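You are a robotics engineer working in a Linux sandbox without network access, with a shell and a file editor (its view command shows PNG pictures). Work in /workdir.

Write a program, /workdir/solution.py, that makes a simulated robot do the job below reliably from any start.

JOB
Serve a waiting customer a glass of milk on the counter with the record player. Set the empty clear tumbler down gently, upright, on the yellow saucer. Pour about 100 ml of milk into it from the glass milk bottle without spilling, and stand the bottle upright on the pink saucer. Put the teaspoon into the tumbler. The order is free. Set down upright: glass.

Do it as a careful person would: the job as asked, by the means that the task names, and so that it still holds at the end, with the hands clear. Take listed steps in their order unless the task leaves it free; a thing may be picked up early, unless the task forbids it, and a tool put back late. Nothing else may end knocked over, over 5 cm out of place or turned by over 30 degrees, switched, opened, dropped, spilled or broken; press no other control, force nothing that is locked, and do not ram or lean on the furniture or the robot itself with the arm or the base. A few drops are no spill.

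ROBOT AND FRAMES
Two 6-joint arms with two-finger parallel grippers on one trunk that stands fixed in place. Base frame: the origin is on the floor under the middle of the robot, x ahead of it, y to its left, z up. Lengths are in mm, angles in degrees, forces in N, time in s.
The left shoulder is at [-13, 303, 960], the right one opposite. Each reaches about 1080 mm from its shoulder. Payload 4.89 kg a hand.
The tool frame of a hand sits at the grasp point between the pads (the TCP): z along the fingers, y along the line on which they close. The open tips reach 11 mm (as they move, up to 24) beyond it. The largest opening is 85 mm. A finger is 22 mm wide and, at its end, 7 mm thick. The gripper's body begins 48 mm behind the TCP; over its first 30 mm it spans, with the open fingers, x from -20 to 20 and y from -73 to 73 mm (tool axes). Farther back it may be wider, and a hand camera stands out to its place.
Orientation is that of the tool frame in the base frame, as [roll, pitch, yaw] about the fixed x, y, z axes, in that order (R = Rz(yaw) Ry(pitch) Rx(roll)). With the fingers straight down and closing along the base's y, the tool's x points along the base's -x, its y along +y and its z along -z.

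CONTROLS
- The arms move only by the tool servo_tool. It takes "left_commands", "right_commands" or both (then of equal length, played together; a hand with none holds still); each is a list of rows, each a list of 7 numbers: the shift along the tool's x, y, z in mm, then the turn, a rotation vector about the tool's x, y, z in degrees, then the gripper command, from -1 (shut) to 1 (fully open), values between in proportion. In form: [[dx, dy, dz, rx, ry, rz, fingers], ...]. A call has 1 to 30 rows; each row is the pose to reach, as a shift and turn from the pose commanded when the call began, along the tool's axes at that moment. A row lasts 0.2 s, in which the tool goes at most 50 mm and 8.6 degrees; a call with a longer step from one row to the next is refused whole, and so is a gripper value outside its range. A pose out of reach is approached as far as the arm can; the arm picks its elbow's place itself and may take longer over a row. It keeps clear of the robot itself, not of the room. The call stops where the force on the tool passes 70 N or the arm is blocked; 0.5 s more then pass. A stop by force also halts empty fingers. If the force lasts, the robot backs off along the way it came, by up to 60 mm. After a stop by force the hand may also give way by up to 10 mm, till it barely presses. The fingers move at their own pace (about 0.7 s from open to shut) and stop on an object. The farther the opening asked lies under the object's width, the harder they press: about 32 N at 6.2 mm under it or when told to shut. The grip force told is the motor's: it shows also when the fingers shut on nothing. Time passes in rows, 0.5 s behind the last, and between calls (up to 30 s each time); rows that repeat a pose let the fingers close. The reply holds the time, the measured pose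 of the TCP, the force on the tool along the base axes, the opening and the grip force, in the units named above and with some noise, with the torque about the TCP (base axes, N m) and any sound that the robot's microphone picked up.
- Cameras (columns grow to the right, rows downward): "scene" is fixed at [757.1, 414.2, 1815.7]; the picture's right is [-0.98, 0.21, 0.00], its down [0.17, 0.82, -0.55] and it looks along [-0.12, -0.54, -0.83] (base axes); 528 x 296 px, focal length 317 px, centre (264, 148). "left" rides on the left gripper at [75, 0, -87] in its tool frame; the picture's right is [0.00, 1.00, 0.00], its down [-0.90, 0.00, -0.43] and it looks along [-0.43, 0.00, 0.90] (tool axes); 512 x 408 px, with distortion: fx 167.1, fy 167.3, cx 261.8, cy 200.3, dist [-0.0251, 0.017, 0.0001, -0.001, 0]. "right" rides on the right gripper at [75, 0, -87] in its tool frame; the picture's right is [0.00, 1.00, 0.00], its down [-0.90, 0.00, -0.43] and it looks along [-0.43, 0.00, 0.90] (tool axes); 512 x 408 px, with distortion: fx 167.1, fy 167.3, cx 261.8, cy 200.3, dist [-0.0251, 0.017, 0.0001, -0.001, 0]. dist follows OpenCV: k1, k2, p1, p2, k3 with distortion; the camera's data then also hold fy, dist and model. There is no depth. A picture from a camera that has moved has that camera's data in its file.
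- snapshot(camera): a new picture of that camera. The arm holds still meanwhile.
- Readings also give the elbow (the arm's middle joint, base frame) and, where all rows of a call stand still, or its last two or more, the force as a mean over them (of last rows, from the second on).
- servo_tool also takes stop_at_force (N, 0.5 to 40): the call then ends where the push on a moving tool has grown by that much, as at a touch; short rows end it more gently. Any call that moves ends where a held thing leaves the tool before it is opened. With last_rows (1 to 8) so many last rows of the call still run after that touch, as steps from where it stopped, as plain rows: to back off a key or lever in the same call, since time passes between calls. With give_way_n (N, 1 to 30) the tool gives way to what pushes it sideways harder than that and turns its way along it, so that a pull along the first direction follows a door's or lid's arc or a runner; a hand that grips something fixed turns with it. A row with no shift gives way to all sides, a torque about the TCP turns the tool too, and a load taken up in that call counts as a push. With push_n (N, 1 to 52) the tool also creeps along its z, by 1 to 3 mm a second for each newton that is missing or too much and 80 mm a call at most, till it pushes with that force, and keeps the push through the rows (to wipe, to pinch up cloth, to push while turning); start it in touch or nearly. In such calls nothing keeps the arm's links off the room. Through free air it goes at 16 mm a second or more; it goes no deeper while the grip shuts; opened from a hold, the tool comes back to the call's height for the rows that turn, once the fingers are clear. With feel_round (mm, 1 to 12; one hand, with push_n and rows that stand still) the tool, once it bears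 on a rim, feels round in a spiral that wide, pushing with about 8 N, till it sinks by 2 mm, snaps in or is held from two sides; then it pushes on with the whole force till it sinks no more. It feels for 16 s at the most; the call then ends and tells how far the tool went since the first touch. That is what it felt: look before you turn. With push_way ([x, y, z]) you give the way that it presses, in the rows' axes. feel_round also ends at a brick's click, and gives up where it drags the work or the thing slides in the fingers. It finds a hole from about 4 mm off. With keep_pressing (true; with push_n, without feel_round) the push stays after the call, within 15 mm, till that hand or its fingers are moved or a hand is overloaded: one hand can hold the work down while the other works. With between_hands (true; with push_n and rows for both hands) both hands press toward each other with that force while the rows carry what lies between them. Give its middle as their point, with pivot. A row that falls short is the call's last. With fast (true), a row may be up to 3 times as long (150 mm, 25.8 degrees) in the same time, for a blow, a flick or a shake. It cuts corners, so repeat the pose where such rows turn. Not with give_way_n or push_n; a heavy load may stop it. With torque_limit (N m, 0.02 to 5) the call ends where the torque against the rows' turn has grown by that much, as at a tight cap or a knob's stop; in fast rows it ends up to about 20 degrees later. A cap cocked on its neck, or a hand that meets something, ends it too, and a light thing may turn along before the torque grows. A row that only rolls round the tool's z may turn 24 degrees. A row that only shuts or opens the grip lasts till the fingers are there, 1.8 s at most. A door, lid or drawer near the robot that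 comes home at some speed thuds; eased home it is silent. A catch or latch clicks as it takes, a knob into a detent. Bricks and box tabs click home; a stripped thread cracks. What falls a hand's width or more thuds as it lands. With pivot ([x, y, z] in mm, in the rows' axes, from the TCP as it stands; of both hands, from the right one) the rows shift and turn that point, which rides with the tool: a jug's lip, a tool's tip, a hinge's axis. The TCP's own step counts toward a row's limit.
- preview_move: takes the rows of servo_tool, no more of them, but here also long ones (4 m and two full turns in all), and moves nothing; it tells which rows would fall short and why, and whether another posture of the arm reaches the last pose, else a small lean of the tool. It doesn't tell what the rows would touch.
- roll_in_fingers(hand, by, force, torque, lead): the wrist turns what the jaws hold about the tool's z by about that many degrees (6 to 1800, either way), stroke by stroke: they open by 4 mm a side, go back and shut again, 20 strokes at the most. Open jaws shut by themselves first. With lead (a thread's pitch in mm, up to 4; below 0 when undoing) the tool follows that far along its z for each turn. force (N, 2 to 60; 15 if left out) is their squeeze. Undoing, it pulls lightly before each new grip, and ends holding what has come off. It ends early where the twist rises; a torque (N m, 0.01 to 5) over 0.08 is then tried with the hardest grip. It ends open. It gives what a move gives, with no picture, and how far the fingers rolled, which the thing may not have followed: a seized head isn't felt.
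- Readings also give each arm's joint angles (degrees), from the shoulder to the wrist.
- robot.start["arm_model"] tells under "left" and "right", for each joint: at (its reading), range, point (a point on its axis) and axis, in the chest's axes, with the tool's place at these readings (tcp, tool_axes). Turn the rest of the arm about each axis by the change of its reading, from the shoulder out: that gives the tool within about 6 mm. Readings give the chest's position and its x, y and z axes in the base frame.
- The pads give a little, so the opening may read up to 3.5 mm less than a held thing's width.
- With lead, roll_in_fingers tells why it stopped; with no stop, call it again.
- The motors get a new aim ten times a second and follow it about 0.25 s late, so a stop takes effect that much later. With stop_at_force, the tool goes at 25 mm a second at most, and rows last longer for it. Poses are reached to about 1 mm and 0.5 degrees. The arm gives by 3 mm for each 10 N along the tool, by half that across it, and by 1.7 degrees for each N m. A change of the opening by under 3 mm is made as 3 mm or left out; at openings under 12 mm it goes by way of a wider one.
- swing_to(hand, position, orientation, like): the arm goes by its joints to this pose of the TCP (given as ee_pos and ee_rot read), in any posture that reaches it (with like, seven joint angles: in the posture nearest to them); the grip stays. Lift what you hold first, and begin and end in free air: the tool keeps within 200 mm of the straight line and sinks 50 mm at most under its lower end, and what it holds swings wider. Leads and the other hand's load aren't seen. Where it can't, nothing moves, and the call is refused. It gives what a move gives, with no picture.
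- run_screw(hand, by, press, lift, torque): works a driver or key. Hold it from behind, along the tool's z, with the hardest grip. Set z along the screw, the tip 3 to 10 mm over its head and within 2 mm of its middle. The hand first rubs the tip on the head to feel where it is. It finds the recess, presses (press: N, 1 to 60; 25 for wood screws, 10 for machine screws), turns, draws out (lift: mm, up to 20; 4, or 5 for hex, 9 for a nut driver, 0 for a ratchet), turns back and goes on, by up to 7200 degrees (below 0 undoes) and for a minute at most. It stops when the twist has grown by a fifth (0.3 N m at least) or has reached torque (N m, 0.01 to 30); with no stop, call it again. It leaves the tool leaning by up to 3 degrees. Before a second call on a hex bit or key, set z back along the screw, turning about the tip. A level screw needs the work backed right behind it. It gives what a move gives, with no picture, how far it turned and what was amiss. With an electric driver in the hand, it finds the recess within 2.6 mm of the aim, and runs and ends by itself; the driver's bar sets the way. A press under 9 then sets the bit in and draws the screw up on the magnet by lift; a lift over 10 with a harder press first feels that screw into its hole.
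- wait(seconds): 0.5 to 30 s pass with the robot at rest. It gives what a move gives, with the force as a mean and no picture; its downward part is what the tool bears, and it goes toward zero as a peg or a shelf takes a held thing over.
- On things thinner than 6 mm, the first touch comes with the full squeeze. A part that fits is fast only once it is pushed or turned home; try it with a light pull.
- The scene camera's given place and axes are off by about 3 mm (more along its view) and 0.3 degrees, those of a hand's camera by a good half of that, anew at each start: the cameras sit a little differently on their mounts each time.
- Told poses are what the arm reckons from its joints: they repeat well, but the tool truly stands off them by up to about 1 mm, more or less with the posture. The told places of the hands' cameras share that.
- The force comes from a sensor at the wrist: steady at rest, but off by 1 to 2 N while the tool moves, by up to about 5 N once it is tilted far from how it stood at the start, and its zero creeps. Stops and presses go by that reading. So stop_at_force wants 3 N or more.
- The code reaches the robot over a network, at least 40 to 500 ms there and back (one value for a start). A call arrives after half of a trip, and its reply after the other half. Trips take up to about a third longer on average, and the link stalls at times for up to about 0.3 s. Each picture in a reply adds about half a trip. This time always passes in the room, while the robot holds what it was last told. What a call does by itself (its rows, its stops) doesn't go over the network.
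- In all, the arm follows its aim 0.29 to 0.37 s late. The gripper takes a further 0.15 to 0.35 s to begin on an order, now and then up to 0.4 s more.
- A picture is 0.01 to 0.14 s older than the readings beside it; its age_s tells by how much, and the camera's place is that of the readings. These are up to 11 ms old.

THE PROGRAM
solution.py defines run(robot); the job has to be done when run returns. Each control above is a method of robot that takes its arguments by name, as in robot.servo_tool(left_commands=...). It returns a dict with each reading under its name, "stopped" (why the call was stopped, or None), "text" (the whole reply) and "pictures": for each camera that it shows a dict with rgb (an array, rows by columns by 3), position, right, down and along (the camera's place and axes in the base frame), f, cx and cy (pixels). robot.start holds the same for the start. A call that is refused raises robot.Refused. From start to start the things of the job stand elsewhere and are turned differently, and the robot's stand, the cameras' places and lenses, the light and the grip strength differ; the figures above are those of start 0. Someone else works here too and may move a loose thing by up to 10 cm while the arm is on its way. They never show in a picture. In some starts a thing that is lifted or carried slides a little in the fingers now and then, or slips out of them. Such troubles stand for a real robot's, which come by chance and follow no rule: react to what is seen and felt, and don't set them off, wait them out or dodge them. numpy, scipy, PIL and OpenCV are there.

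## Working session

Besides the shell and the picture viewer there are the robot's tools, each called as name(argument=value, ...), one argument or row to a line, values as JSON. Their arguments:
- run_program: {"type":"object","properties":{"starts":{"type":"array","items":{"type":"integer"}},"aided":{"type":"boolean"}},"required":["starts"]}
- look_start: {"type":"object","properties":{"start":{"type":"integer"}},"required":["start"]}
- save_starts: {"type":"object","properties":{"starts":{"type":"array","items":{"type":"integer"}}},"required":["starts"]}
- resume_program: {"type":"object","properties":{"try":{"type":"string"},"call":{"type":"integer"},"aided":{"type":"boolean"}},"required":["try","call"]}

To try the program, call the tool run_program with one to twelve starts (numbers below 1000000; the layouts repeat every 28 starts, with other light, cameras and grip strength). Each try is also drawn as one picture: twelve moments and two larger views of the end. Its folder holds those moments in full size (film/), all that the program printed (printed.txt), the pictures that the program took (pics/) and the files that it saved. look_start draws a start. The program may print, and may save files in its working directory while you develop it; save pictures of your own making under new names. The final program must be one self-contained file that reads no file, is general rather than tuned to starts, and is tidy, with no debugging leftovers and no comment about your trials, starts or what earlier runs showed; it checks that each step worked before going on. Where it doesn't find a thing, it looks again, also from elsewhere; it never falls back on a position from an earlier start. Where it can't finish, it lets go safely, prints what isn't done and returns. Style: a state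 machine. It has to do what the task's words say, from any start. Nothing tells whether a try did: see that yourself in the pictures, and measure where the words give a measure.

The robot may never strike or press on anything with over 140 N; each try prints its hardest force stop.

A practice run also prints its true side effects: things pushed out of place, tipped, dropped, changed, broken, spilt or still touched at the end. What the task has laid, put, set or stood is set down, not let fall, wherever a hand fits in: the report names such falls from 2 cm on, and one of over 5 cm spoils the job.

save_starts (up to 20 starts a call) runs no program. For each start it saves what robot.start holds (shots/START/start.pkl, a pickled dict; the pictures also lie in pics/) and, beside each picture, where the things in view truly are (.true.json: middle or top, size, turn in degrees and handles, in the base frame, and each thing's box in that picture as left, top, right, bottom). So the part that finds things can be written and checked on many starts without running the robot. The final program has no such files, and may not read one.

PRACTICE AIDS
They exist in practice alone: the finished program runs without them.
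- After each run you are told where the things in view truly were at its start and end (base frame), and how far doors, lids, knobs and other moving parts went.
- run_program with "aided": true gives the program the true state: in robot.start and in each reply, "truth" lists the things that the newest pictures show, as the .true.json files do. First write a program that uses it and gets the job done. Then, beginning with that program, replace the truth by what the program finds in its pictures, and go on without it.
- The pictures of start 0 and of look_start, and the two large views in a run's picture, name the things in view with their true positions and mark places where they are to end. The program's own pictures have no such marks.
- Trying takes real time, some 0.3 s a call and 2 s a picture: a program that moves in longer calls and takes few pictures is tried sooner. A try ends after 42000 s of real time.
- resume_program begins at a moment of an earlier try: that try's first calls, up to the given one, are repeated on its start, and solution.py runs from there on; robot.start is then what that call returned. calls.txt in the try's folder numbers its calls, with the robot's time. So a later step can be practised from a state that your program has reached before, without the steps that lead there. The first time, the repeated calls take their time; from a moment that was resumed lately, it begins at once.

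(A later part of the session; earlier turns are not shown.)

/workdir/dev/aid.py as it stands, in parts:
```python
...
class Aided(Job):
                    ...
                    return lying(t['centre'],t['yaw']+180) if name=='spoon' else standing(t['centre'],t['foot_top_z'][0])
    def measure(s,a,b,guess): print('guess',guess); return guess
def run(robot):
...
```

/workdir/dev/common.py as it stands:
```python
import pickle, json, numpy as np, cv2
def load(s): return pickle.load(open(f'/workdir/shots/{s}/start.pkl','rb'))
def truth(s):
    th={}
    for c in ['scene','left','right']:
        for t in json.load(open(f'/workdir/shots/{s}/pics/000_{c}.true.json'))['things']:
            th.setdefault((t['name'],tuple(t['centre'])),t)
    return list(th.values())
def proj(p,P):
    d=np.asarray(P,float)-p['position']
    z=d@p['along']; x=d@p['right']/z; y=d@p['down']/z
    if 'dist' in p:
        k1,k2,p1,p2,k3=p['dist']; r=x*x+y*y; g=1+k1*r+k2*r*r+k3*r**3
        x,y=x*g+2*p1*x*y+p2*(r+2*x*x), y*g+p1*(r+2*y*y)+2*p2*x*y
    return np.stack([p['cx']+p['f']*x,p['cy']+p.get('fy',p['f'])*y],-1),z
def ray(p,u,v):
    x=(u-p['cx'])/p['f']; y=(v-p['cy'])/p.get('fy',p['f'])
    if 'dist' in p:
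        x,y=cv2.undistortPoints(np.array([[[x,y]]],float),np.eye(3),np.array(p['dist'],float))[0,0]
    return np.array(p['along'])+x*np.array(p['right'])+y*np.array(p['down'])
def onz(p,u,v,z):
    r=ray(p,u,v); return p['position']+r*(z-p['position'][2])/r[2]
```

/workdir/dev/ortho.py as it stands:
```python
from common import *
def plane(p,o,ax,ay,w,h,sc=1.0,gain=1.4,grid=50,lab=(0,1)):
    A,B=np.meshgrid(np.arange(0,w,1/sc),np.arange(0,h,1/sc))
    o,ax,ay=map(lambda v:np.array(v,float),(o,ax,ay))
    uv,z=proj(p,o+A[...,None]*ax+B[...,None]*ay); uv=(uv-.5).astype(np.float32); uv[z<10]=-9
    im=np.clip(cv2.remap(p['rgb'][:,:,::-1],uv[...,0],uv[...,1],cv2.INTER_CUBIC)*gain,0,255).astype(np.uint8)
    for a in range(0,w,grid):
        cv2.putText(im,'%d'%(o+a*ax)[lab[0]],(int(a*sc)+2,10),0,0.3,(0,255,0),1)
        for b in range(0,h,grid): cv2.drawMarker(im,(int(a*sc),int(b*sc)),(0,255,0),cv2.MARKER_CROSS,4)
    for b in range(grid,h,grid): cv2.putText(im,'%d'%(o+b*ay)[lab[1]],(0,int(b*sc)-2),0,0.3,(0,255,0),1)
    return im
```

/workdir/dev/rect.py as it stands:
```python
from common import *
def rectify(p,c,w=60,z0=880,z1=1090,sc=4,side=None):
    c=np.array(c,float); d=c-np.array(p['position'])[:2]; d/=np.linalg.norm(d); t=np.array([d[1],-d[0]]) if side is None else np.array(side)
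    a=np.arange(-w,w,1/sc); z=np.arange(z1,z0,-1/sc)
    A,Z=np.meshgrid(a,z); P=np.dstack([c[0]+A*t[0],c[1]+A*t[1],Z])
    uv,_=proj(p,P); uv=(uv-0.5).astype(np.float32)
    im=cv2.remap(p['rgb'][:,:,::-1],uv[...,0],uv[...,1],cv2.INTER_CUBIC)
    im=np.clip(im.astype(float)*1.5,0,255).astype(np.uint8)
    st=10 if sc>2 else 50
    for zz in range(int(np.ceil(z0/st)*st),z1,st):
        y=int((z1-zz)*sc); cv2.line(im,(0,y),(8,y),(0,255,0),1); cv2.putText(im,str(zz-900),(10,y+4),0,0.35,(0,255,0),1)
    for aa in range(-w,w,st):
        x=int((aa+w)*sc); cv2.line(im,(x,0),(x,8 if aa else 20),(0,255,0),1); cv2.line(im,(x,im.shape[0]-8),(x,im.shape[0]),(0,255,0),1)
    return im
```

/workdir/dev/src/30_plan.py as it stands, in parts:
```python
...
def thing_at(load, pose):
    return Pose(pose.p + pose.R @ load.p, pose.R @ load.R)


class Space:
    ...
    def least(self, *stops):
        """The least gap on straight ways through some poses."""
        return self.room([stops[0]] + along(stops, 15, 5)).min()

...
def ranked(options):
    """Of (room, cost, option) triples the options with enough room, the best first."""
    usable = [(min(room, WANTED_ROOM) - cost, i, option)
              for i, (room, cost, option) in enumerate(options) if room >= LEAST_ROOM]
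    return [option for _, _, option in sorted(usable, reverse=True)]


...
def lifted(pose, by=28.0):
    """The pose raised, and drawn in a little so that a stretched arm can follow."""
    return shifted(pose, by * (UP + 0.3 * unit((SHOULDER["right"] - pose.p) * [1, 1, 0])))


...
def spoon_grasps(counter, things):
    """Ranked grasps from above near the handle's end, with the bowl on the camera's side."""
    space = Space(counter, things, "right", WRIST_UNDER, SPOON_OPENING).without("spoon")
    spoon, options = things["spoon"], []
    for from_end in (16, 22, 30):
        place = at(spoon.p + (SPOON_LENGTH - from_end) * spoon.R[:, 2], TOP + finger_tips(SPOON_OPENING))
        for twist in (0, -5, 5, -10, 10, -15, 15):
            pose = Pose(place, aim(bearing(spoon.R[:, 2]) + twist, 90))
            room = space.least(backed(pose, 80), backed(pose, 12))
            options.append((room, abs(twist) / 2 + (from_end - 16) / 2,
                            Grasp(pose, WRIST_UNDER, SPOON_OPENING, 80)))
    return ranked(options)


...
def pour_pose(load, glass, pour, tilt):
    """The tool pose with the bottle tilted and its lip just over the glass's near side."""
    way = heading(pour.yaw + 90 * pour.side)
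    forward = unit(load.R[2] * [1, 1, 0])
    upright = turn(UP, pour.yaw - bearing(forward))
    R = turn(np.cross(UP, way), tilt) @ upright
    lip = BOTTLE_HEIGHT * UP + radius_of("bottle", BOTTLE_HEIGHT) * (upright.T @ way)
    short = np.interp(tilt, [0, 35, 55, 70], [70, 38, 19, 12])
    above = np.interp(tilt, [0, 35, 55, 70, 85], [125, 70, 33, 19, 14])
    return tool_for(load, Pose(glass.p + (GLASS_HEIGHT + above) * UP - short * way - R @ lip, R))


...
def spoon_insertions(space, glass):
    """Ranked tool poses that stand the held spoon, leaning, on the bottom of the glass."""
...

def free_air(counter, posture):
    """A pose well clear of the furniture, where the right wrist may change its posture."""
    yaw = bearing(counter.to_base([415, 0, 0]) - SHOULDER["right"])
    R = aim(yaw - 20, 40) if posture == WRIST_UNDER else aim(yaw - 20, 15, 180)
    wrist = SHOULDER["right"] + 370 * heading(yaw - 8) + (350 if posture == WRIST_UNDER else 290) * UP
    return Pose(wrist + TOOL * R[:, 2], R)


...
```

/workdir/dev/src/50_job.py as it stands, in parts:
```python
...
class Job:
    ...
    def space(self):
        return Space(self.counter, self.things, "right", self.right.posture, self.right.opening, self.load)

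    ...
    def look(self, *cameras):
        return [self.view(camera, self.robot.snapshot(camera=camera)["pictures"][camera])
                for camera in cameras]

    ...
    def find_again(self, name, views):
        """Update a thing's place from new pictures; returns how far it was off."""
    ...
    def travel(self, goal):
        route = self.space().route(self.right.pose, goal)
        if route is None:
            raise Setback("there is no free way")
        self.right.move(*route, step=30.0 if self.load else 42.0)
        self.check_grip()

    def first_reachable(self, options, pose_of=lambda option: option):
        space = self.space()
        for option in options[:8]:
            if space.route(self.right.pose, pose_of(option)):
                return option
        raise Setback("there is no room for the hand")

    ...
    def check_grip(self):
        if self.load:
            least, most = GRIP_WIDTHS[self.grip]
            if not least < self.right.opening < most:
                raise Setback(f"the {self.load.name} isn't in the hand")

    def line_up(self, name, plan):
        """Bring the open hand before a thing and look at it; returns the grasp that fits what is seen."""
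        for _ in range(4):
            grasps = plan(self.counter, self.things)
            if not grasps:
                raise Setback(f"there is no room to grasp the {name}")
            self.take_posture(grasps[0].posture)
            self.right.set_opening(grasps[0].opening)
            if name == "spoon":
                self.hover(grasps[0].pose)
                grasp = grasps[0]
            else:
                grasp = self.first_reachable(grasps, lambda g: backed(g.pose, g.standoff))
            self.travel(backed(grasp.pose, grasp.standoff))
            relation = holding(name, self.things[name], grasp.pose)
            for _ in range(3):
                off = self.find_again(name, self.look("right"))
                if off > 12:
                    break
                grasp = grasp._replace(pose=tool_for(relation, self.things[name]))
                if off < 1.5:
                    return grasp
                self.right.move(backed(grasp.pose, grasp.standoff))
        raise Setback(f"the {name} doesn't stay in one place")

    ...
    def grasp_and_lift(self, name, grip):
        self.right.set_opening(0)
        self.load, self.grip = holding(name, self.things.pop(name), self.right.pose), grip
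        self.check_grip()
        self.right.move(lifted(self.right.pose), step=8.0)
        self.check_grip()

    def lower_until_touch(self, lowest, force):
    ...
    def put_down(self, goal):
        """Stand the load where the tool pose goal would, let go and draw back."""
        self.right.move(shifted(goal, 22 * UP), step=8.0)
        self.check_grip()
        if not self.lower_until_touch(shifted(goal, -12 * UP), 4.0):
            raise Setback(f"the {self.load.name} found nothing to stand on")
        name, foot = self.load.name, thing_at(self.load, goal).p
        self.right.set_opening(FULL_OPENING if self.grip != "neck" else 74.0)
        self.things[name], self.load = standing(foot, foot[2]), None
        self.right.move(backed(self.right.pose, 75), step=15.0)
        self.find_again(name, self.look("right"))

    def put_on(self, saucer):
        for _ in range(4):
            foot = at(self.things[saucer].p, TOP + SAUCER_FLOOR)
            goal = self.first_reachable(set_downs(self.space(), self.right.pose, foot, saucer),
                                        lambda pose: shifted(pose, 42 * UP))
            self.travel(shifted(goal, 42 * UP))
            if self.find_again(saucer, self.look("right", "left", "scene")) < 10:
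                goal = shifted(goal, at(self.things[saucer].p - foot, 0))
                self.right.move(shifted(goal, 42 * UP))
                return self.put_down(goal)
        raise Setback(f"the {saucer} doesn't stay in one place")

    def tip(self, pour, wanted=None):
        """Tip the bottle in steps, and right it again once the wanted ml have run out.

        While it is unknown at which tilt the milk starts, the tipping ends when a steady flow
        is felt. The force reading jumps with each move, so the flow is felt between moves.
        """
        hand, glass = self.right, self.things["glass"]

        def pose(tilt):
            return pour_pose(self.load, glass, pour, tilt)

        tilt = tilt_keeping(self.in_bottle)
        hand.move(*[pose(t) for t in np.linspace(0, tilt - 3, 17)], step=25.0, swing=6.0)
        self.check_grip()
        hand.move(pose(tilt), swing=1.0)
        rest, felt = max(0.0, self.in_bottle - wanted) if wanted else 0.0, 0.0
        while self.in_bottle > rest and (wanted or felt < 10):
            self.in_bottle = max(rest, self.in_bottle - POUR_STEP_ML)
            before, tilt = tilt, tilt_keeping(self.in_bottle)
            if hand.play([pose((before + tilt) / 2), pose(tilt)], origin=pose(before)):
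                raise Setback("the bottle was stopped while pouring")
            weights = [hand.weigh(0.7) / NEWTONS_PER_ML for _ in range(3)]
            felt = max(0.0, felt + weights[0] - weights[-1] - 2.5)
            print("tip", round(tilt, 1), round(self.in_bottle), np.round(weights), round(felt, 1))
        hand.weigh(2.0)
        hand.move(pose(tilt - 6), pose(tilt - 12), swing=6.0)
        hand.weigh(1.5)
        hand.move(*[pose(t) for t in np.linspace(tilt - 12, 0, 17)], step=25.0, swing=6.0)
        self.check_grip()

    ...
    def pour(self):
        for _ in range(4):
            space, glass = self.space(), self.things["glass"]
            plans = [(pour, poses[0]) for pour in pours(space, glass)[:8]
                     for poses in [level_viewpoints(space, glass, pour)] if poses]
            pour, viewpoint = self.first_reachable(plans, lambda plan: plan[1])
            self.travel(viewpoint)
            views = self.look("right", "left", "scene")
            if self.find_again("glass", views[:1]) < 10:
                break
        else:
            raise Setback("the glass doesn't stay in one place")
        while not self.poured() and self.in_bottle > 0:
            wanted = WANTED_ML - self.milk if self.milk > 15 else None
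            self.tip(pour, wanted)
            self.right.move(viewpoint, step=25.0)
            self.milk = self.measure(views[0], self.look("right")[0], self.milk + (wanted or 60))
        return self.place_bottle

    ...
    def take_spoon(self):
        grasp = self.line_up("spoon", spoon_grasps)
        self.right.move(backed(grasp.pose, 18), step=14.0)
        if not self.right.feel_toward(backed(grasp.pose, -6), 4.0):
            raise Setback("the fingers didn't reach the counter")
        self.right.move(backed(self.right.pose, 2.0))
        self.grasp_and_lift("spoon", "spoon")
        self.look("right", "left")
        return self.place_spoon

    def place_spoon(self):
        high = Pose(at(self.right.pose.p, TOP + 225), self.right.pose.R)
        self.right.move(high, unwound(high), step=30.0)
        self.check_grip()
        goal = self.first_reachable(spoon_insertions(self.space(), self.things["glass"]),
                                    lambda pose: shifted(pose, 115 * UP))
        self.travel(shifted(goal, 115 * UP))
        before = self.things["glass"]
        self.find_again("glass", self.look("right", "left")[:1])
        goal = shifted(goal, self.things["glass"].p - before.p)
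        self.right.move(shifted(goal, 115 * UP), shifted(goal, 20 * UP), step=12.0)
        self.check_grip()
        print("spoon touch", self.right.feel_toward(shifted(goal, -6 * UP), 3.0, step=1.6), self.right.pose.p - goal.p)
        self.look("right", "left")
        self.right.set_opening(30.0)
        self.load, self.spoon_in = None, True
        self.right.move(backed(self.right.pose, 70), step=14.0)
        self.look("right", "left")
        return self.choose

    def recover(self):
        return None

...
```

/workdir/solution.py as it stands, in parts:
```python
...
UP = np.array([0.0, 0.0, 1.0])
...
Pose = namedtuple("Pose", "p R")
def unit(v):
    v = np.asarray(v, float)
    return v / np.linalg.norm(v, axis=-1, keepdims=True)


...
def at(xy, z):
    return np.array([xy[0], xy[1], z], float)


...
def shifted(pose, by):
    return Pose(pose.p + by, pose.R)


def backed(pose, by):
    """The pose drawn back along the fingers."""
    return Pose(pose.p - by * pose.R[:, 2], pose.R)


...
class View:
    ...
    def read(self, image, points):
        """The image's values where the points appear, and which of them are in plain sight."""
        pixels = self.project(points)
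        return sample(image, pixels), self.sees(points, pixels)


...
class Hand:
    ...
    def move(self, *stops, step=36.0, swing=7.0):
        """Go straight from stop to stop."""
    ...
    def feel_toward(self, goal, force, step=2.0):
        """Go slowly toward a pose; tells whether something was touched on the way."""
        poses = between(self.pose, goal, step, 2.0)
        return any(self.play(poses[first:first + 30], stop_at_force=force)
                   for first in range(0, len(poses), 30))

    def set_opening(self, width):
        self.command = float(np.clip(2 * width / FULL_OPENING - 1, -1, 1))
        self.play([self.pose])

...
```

View /workdir/dev/a.png

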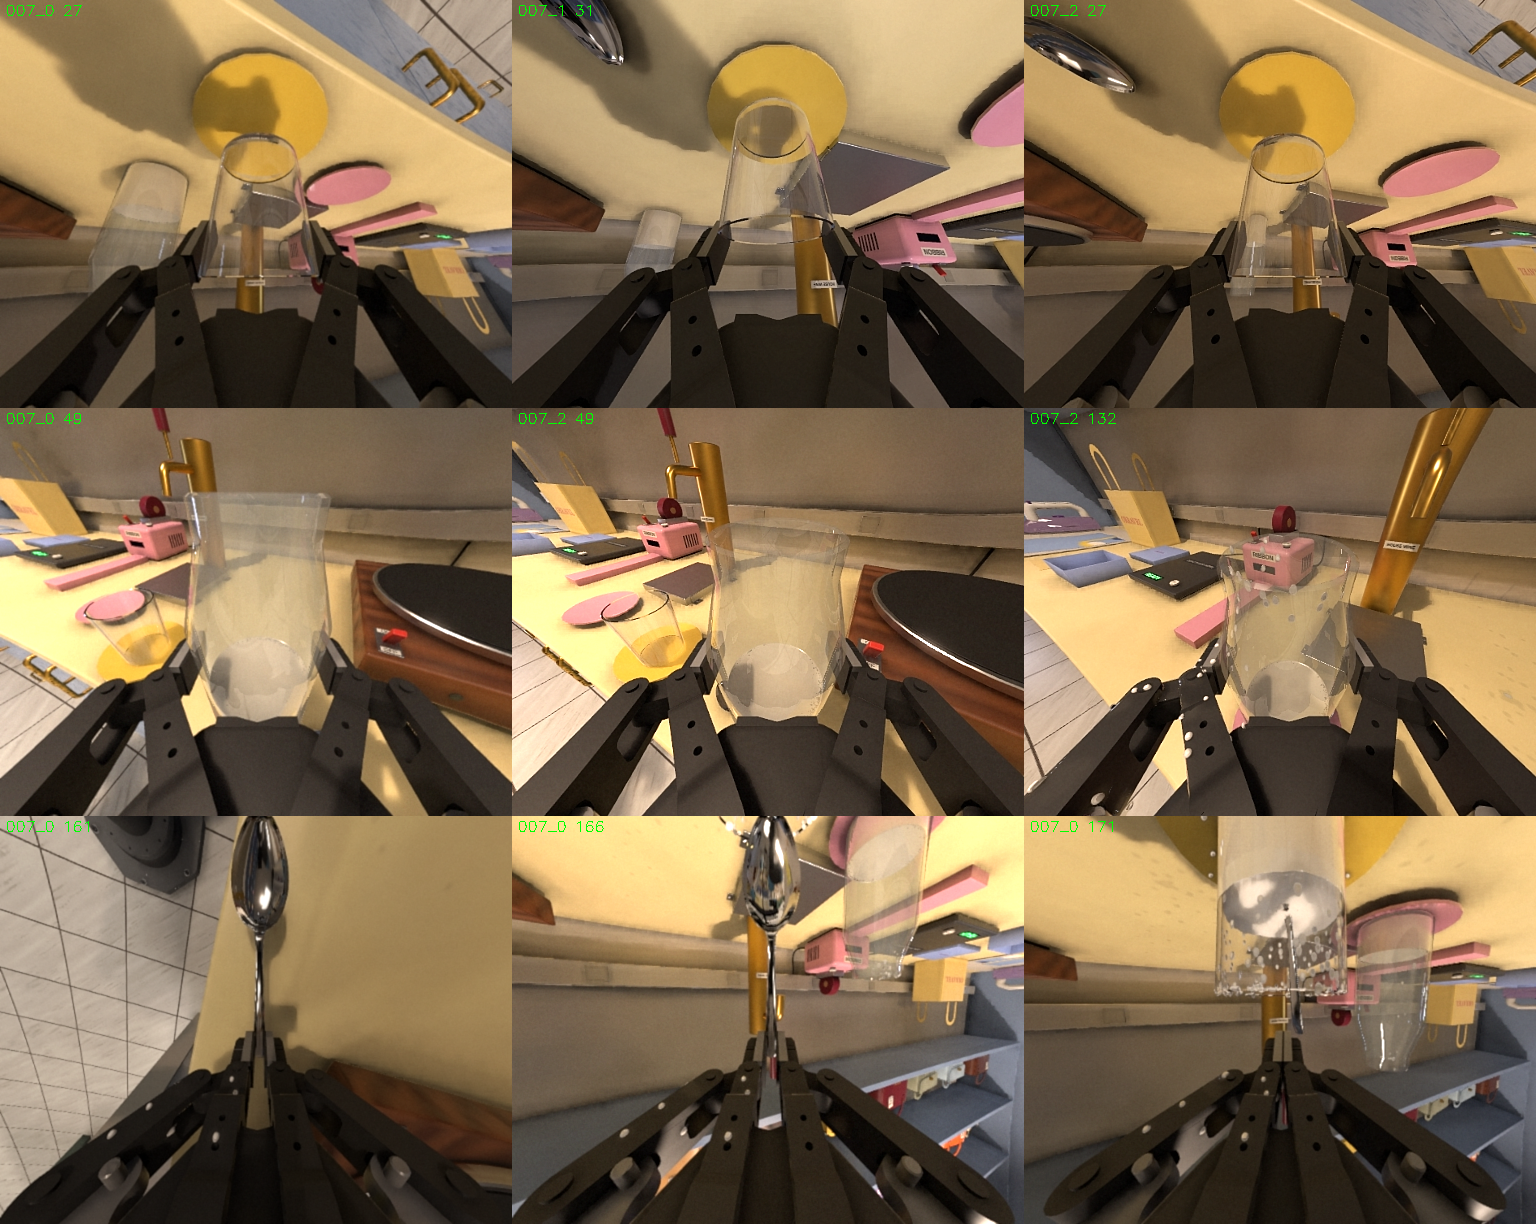

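```bash
cd /workdir/dev; python - <<'E'
import pickle,cv2,numpy as np
from rect import *
log=pickle.load(open('/workdir/runs/005_start0/log.pkl','rb'))
ims=[]
for i in (97,109,121,133,145):
    r=log[i][2]; ims.append(rectify(r['pictures']['left'],(632,-45),w=50,z0=890,z1=1060,sc=3))
print(log[97][2]['pictures']['left']['position'])
top=np.hstack(ims)
log=pickle.load(open('/workdir/runs/007_start0/log.pkl','rb'))
b=[]
for i in (167,172,177):
    p=log[i][2]['pictures']['left']; uv,_=proj(p,[640,-40,1080 if i==167 else 1000]); u,v=uv.astype(int)
    b.append(cv2.resize(np.clip(p['rgb'][v-50:v+50,u-50:u+50,::-1]*1.5,0,255).astype(np.uint8),(500,500),interpolation=cv2.INTER_CUBIC))
cv2.imwrite('a.png',np.vstack([top,np.hstack(b)]))
E
```

```text
[ 500.4  178.8 1002.9]
```

View /workdir/dev/a.png

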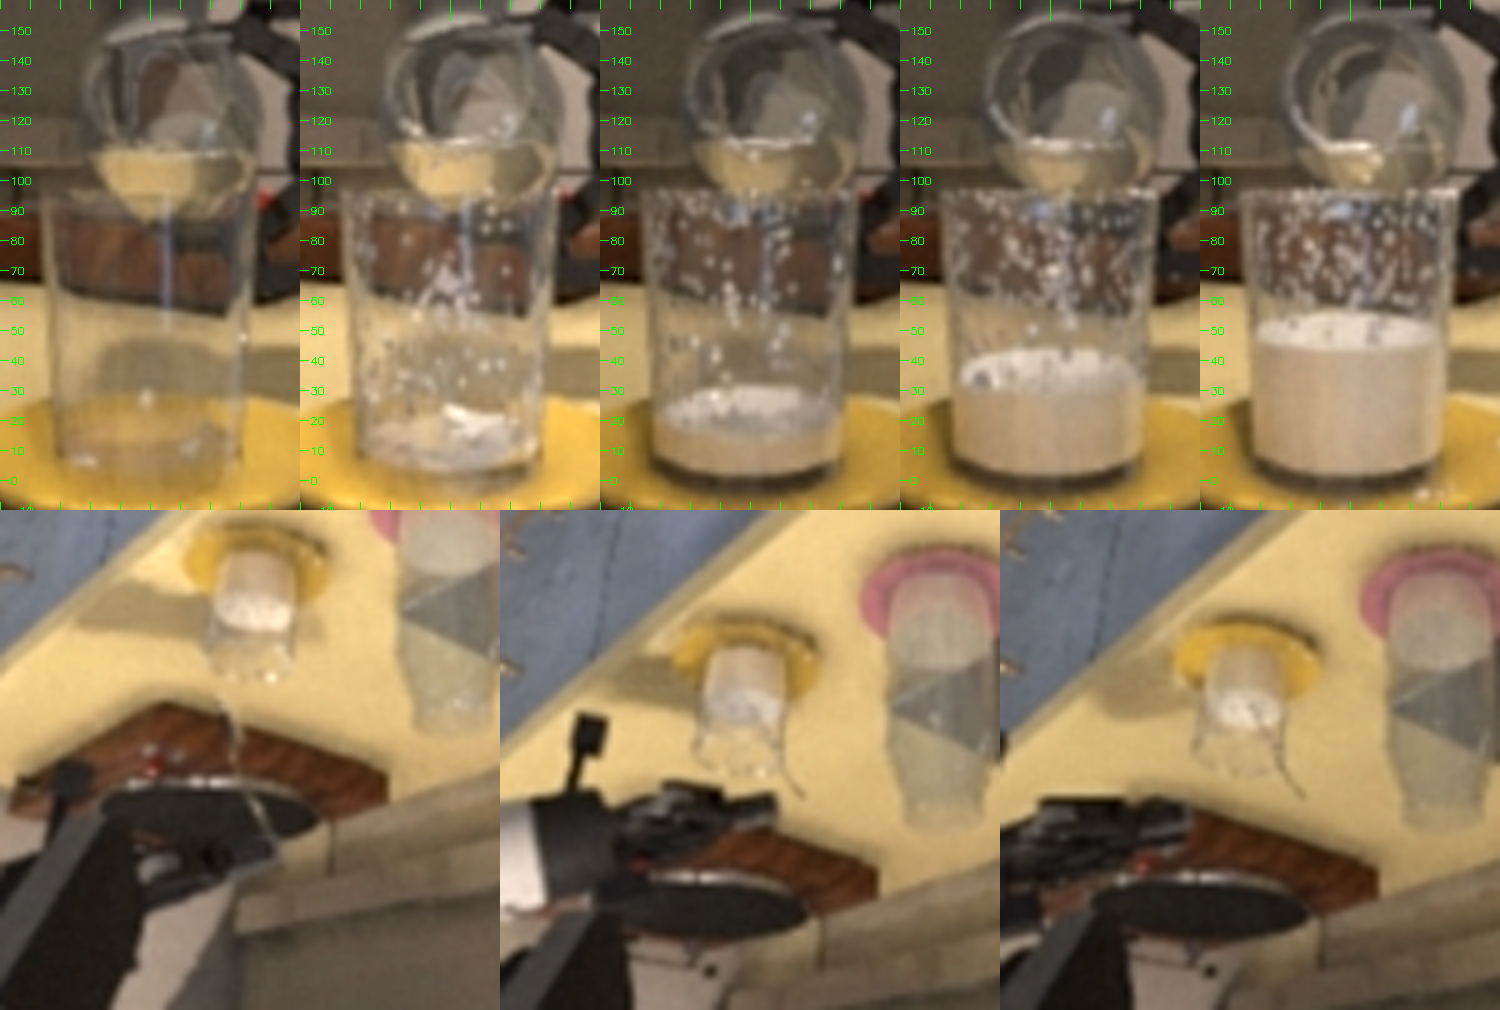

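```bash
cd /workdir/dev; python - <<'E'
import pickle,cv2,numpy as np
from ortho import *
ims=[]
for run,ii,c in (('007_start2',(112,129,133,134),(693,-89)),('007_start0',(116,133,137,138),(632,-45)),('007_start1',(108,125,129,130),(757,-69))):
    log=pickle.load(open(f'/workdir/runs/{run}/log.pkl','rb')); row=[]
    for i in ii:
        p=log[i][2]['pictures'][log[i][1]['camera']]
        row.append(plane(p,(c[0]+125,c[1]+100,902),(0,-1,0),(-1,0,0),250,220,1.5,gain=170/np.percentile(p['rgb'],85),lab=(1,0)))
    ims.append(np.hstack(row))
cv2.imwrite('a.png',np.vstack(ims))
E
ls /workdir/runs/007_start2/film
```

```text
00_0s.png
01_15s.png
02_28s.png
03_48s.png
04_65s.png
05_82s.png
06_98s.png
07_116s.png
08_138s.png
09_164s.png
10_194s.png
11_230s.png
```

View /workdir/dev/a.png

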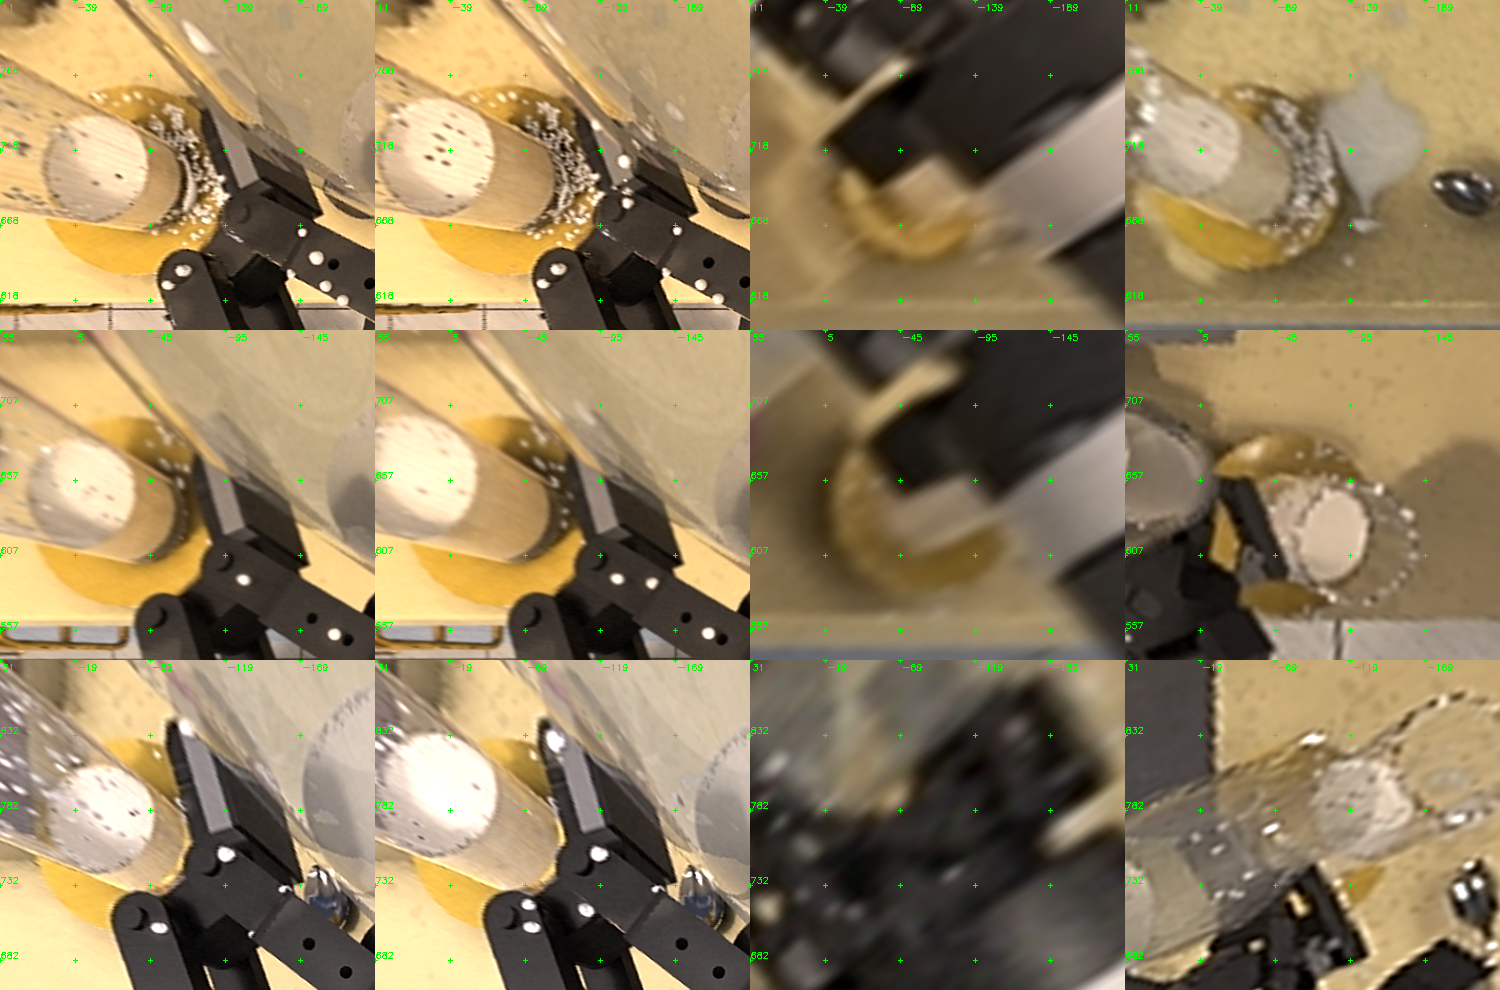

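```bash
cd /workdir/dev; python - <<'E'
p='src/30_plan.py'; s=open(p).read()
s=s.replace('''    """The tool pose with the bottle tilted and its lip just over the glass's near side."""''','''    """The tool pose with the bottle tilted, its lip over the glass and its neck clear of the rim."""''')
s=s.replace('''    short = np.interp(tilt, [0, 35, 55, 70], [70, 38, 19, 12])
    above = np.interp(tilt, [0, 35, 55, 70, 85], [125, 70, 33, 19, 14])''','''    short = np.interp(tilt, [0, 35, 60], [70, 30, -6])
    above = np.interp(tilt, [0, 35, 60, 70, 80, 90], [130, 100, 46, 32, 22, 15])''')
s=s.replace("for from_end in (16, 22, 30):","for from_end in (26, 20, 32):").replace("(from_end - 16) / 2","abs(from_end - 26) / 2")
a=s.index('def free_air')
s=s[:a]+'''def spoon_viewpoints(space, goal):
    """Ranked poses short of an insertion, from which the camera sees the whole glass."""
    forward, over = unit(goal.R[:, 2] * [1, 1, 0]), shifted(goal, 115 * UP)
    poses = [(shifted(goal, rise * UP - back * forward), (rise + abs(back - 110)) / 8)
             for back in (110, 85, 140) for rise in (40, 70, 100)]
    return ranked([(space.least(pose, Pose(at(pose.p, over.p[2]), goal.R), over), cost, pose)
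                   for pose, cost in poses])


'''+s[a:]
open(p,'w').write(s)

p='src/50_job.py'; s=open(p).read()
s=s.replace('''        self.right.move(shifted(goal, 22 * UP), step=8.0)
        self.check_grip()
        if not self.lower''','''        if not self.lower''')
s=s.replace('''        self.right.move(lifted(self.right.pose), step=8.0)
        self.check_grip()
''','''        self.right.move(lifted(self.right.pose), step=8.0)
        self.check_load(self.look("right"))
''')
s=s.replace('''    def line_up(''','''    def check_load(self, views):
        """See how the load sits in the fingers now; returns how far it has slid."""
        self.check_grip()
        before, self.load = self.load, self.locate_load(views[0])
        return float(np.linalg.norm(self.load.p - before.p))

    def line_up(''')
s=s.replace('''            if self.find_again(saucer, self.look("right", "left", "scene")) < 10:
                goal = shifted(goal, at(self.things[saucer].p - foot, 0))
                self.right.move(shifted(goal, 42 * UP))
                return self.put_down(goal)''','''            views = self.look("right", "left", "scene")
            if max(self.check_load(views), self.find_again(saucer, views)) < 3:
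                return self.put_down(goal)''')
s=s.replace('''        self.check_grip()
        hand.move(pose(tilt), swing=1.0)''','''        self.check_load(self.look("right"))
        hand.move(pose(tilt), swing=1.0)''')
s=s.replace('''            if self.find_again("glass", views[:1]) < 10:''','''            if max(self.check_load(views), self.find_again("glass", views[:1])) < 10:''')
s=s.replace('''views = self.look("right", "left", "scene")
            if max(self.check_load(views), self.find_again("glass"''','''views = self.look("right")
            if max(self.check_load(views), self.find_again("glass"''')
s=s.replace('''        self.right.move(backed(self.right.pose, 2.0))
        self.grasp_and_lift("spoon", "spoon")
        self.look("right", "left")
''','''        self.grasp_and_lift("spoon", "spoon")
''')
a=s.index('        goal = self.first_reachable(spoon_insertions'); b=s.index('    def recover')
s=s[:a]+'''        space, before = self.space(), self.things["glass"]
        plans = [(goal, poses[0]) for goal in spoon_insertions(space, before)[:8]
                 for poses in [spoon_viewpoints(space, goal)] if poses]
        goal, viewpoint = self.first_reachable(plans, lambda plan: plan[1])
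        self.travel(viewpoint)
        self.find_again("glass", self.look("right"))
        goal = shifted(goal, self.things["glass"].p - before.p)
        over = shifted(goal, 115 * UP)
        self.right.move(Pose(at(viewpoint.p, over.p[2]), goal.R), over, step=25.0)
        self.check_grip()
        print("spoon touch", self.right.feel_toward(shifted(goal, -6 * UP), 3.0, step=4.0), self.right.pose.p - goal.p)
        self.look("right")
        self.right.set_opening(30.0)
        self.load, self.spoon_in = None, True
        self.right.move(backed(self.right.pose, 70), step=14.0)
        self.look("right", "left")
        return self.choose

'''+s[b:]
s=s.replace('''            print("tip", round(tilt, 1), round(self.in_bottle), np.round(weights), round(felt, 1))''','''            if felt > 2: print("tip", round(tilt, 1), round(self.in_bottle), np.round(weights), round(felt, 1))''')
open(p,'w').write(s)

s=open('aid.py').read()
s=s.replace("    def measure(",'''    def locate_load(s,view):
        r=[r for n,k,r in s.robot.log if n=='snapshot'][-1]; nm=s.load.name
        t=[t for t in r['truth'] if t['name']=={'glass':'glass','bottle':'milk bottle','spoon':'teaspoon'}[nm]]
        if not t: return s.load
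        h={'glass':45,'bottle':87.5,'spoon':70}[nm]; th=thing_at(s.load,s.right.pose); d=s.right.pose.R.T@(t[0]['centre']-th.p-h*th.R[:,2])
        return s.load._replace(p=s.load.p+d*[1,0,1]) if np.linalg.norm(d)>3 and nm!='spoon' else s.load
    def measure(''')
open('aid.py','w').write(s)
E
cat src/*.py logwrap.py aid.py > ../solution.py; python -m py_compile ../solution.py
```

```text
(no output)
```

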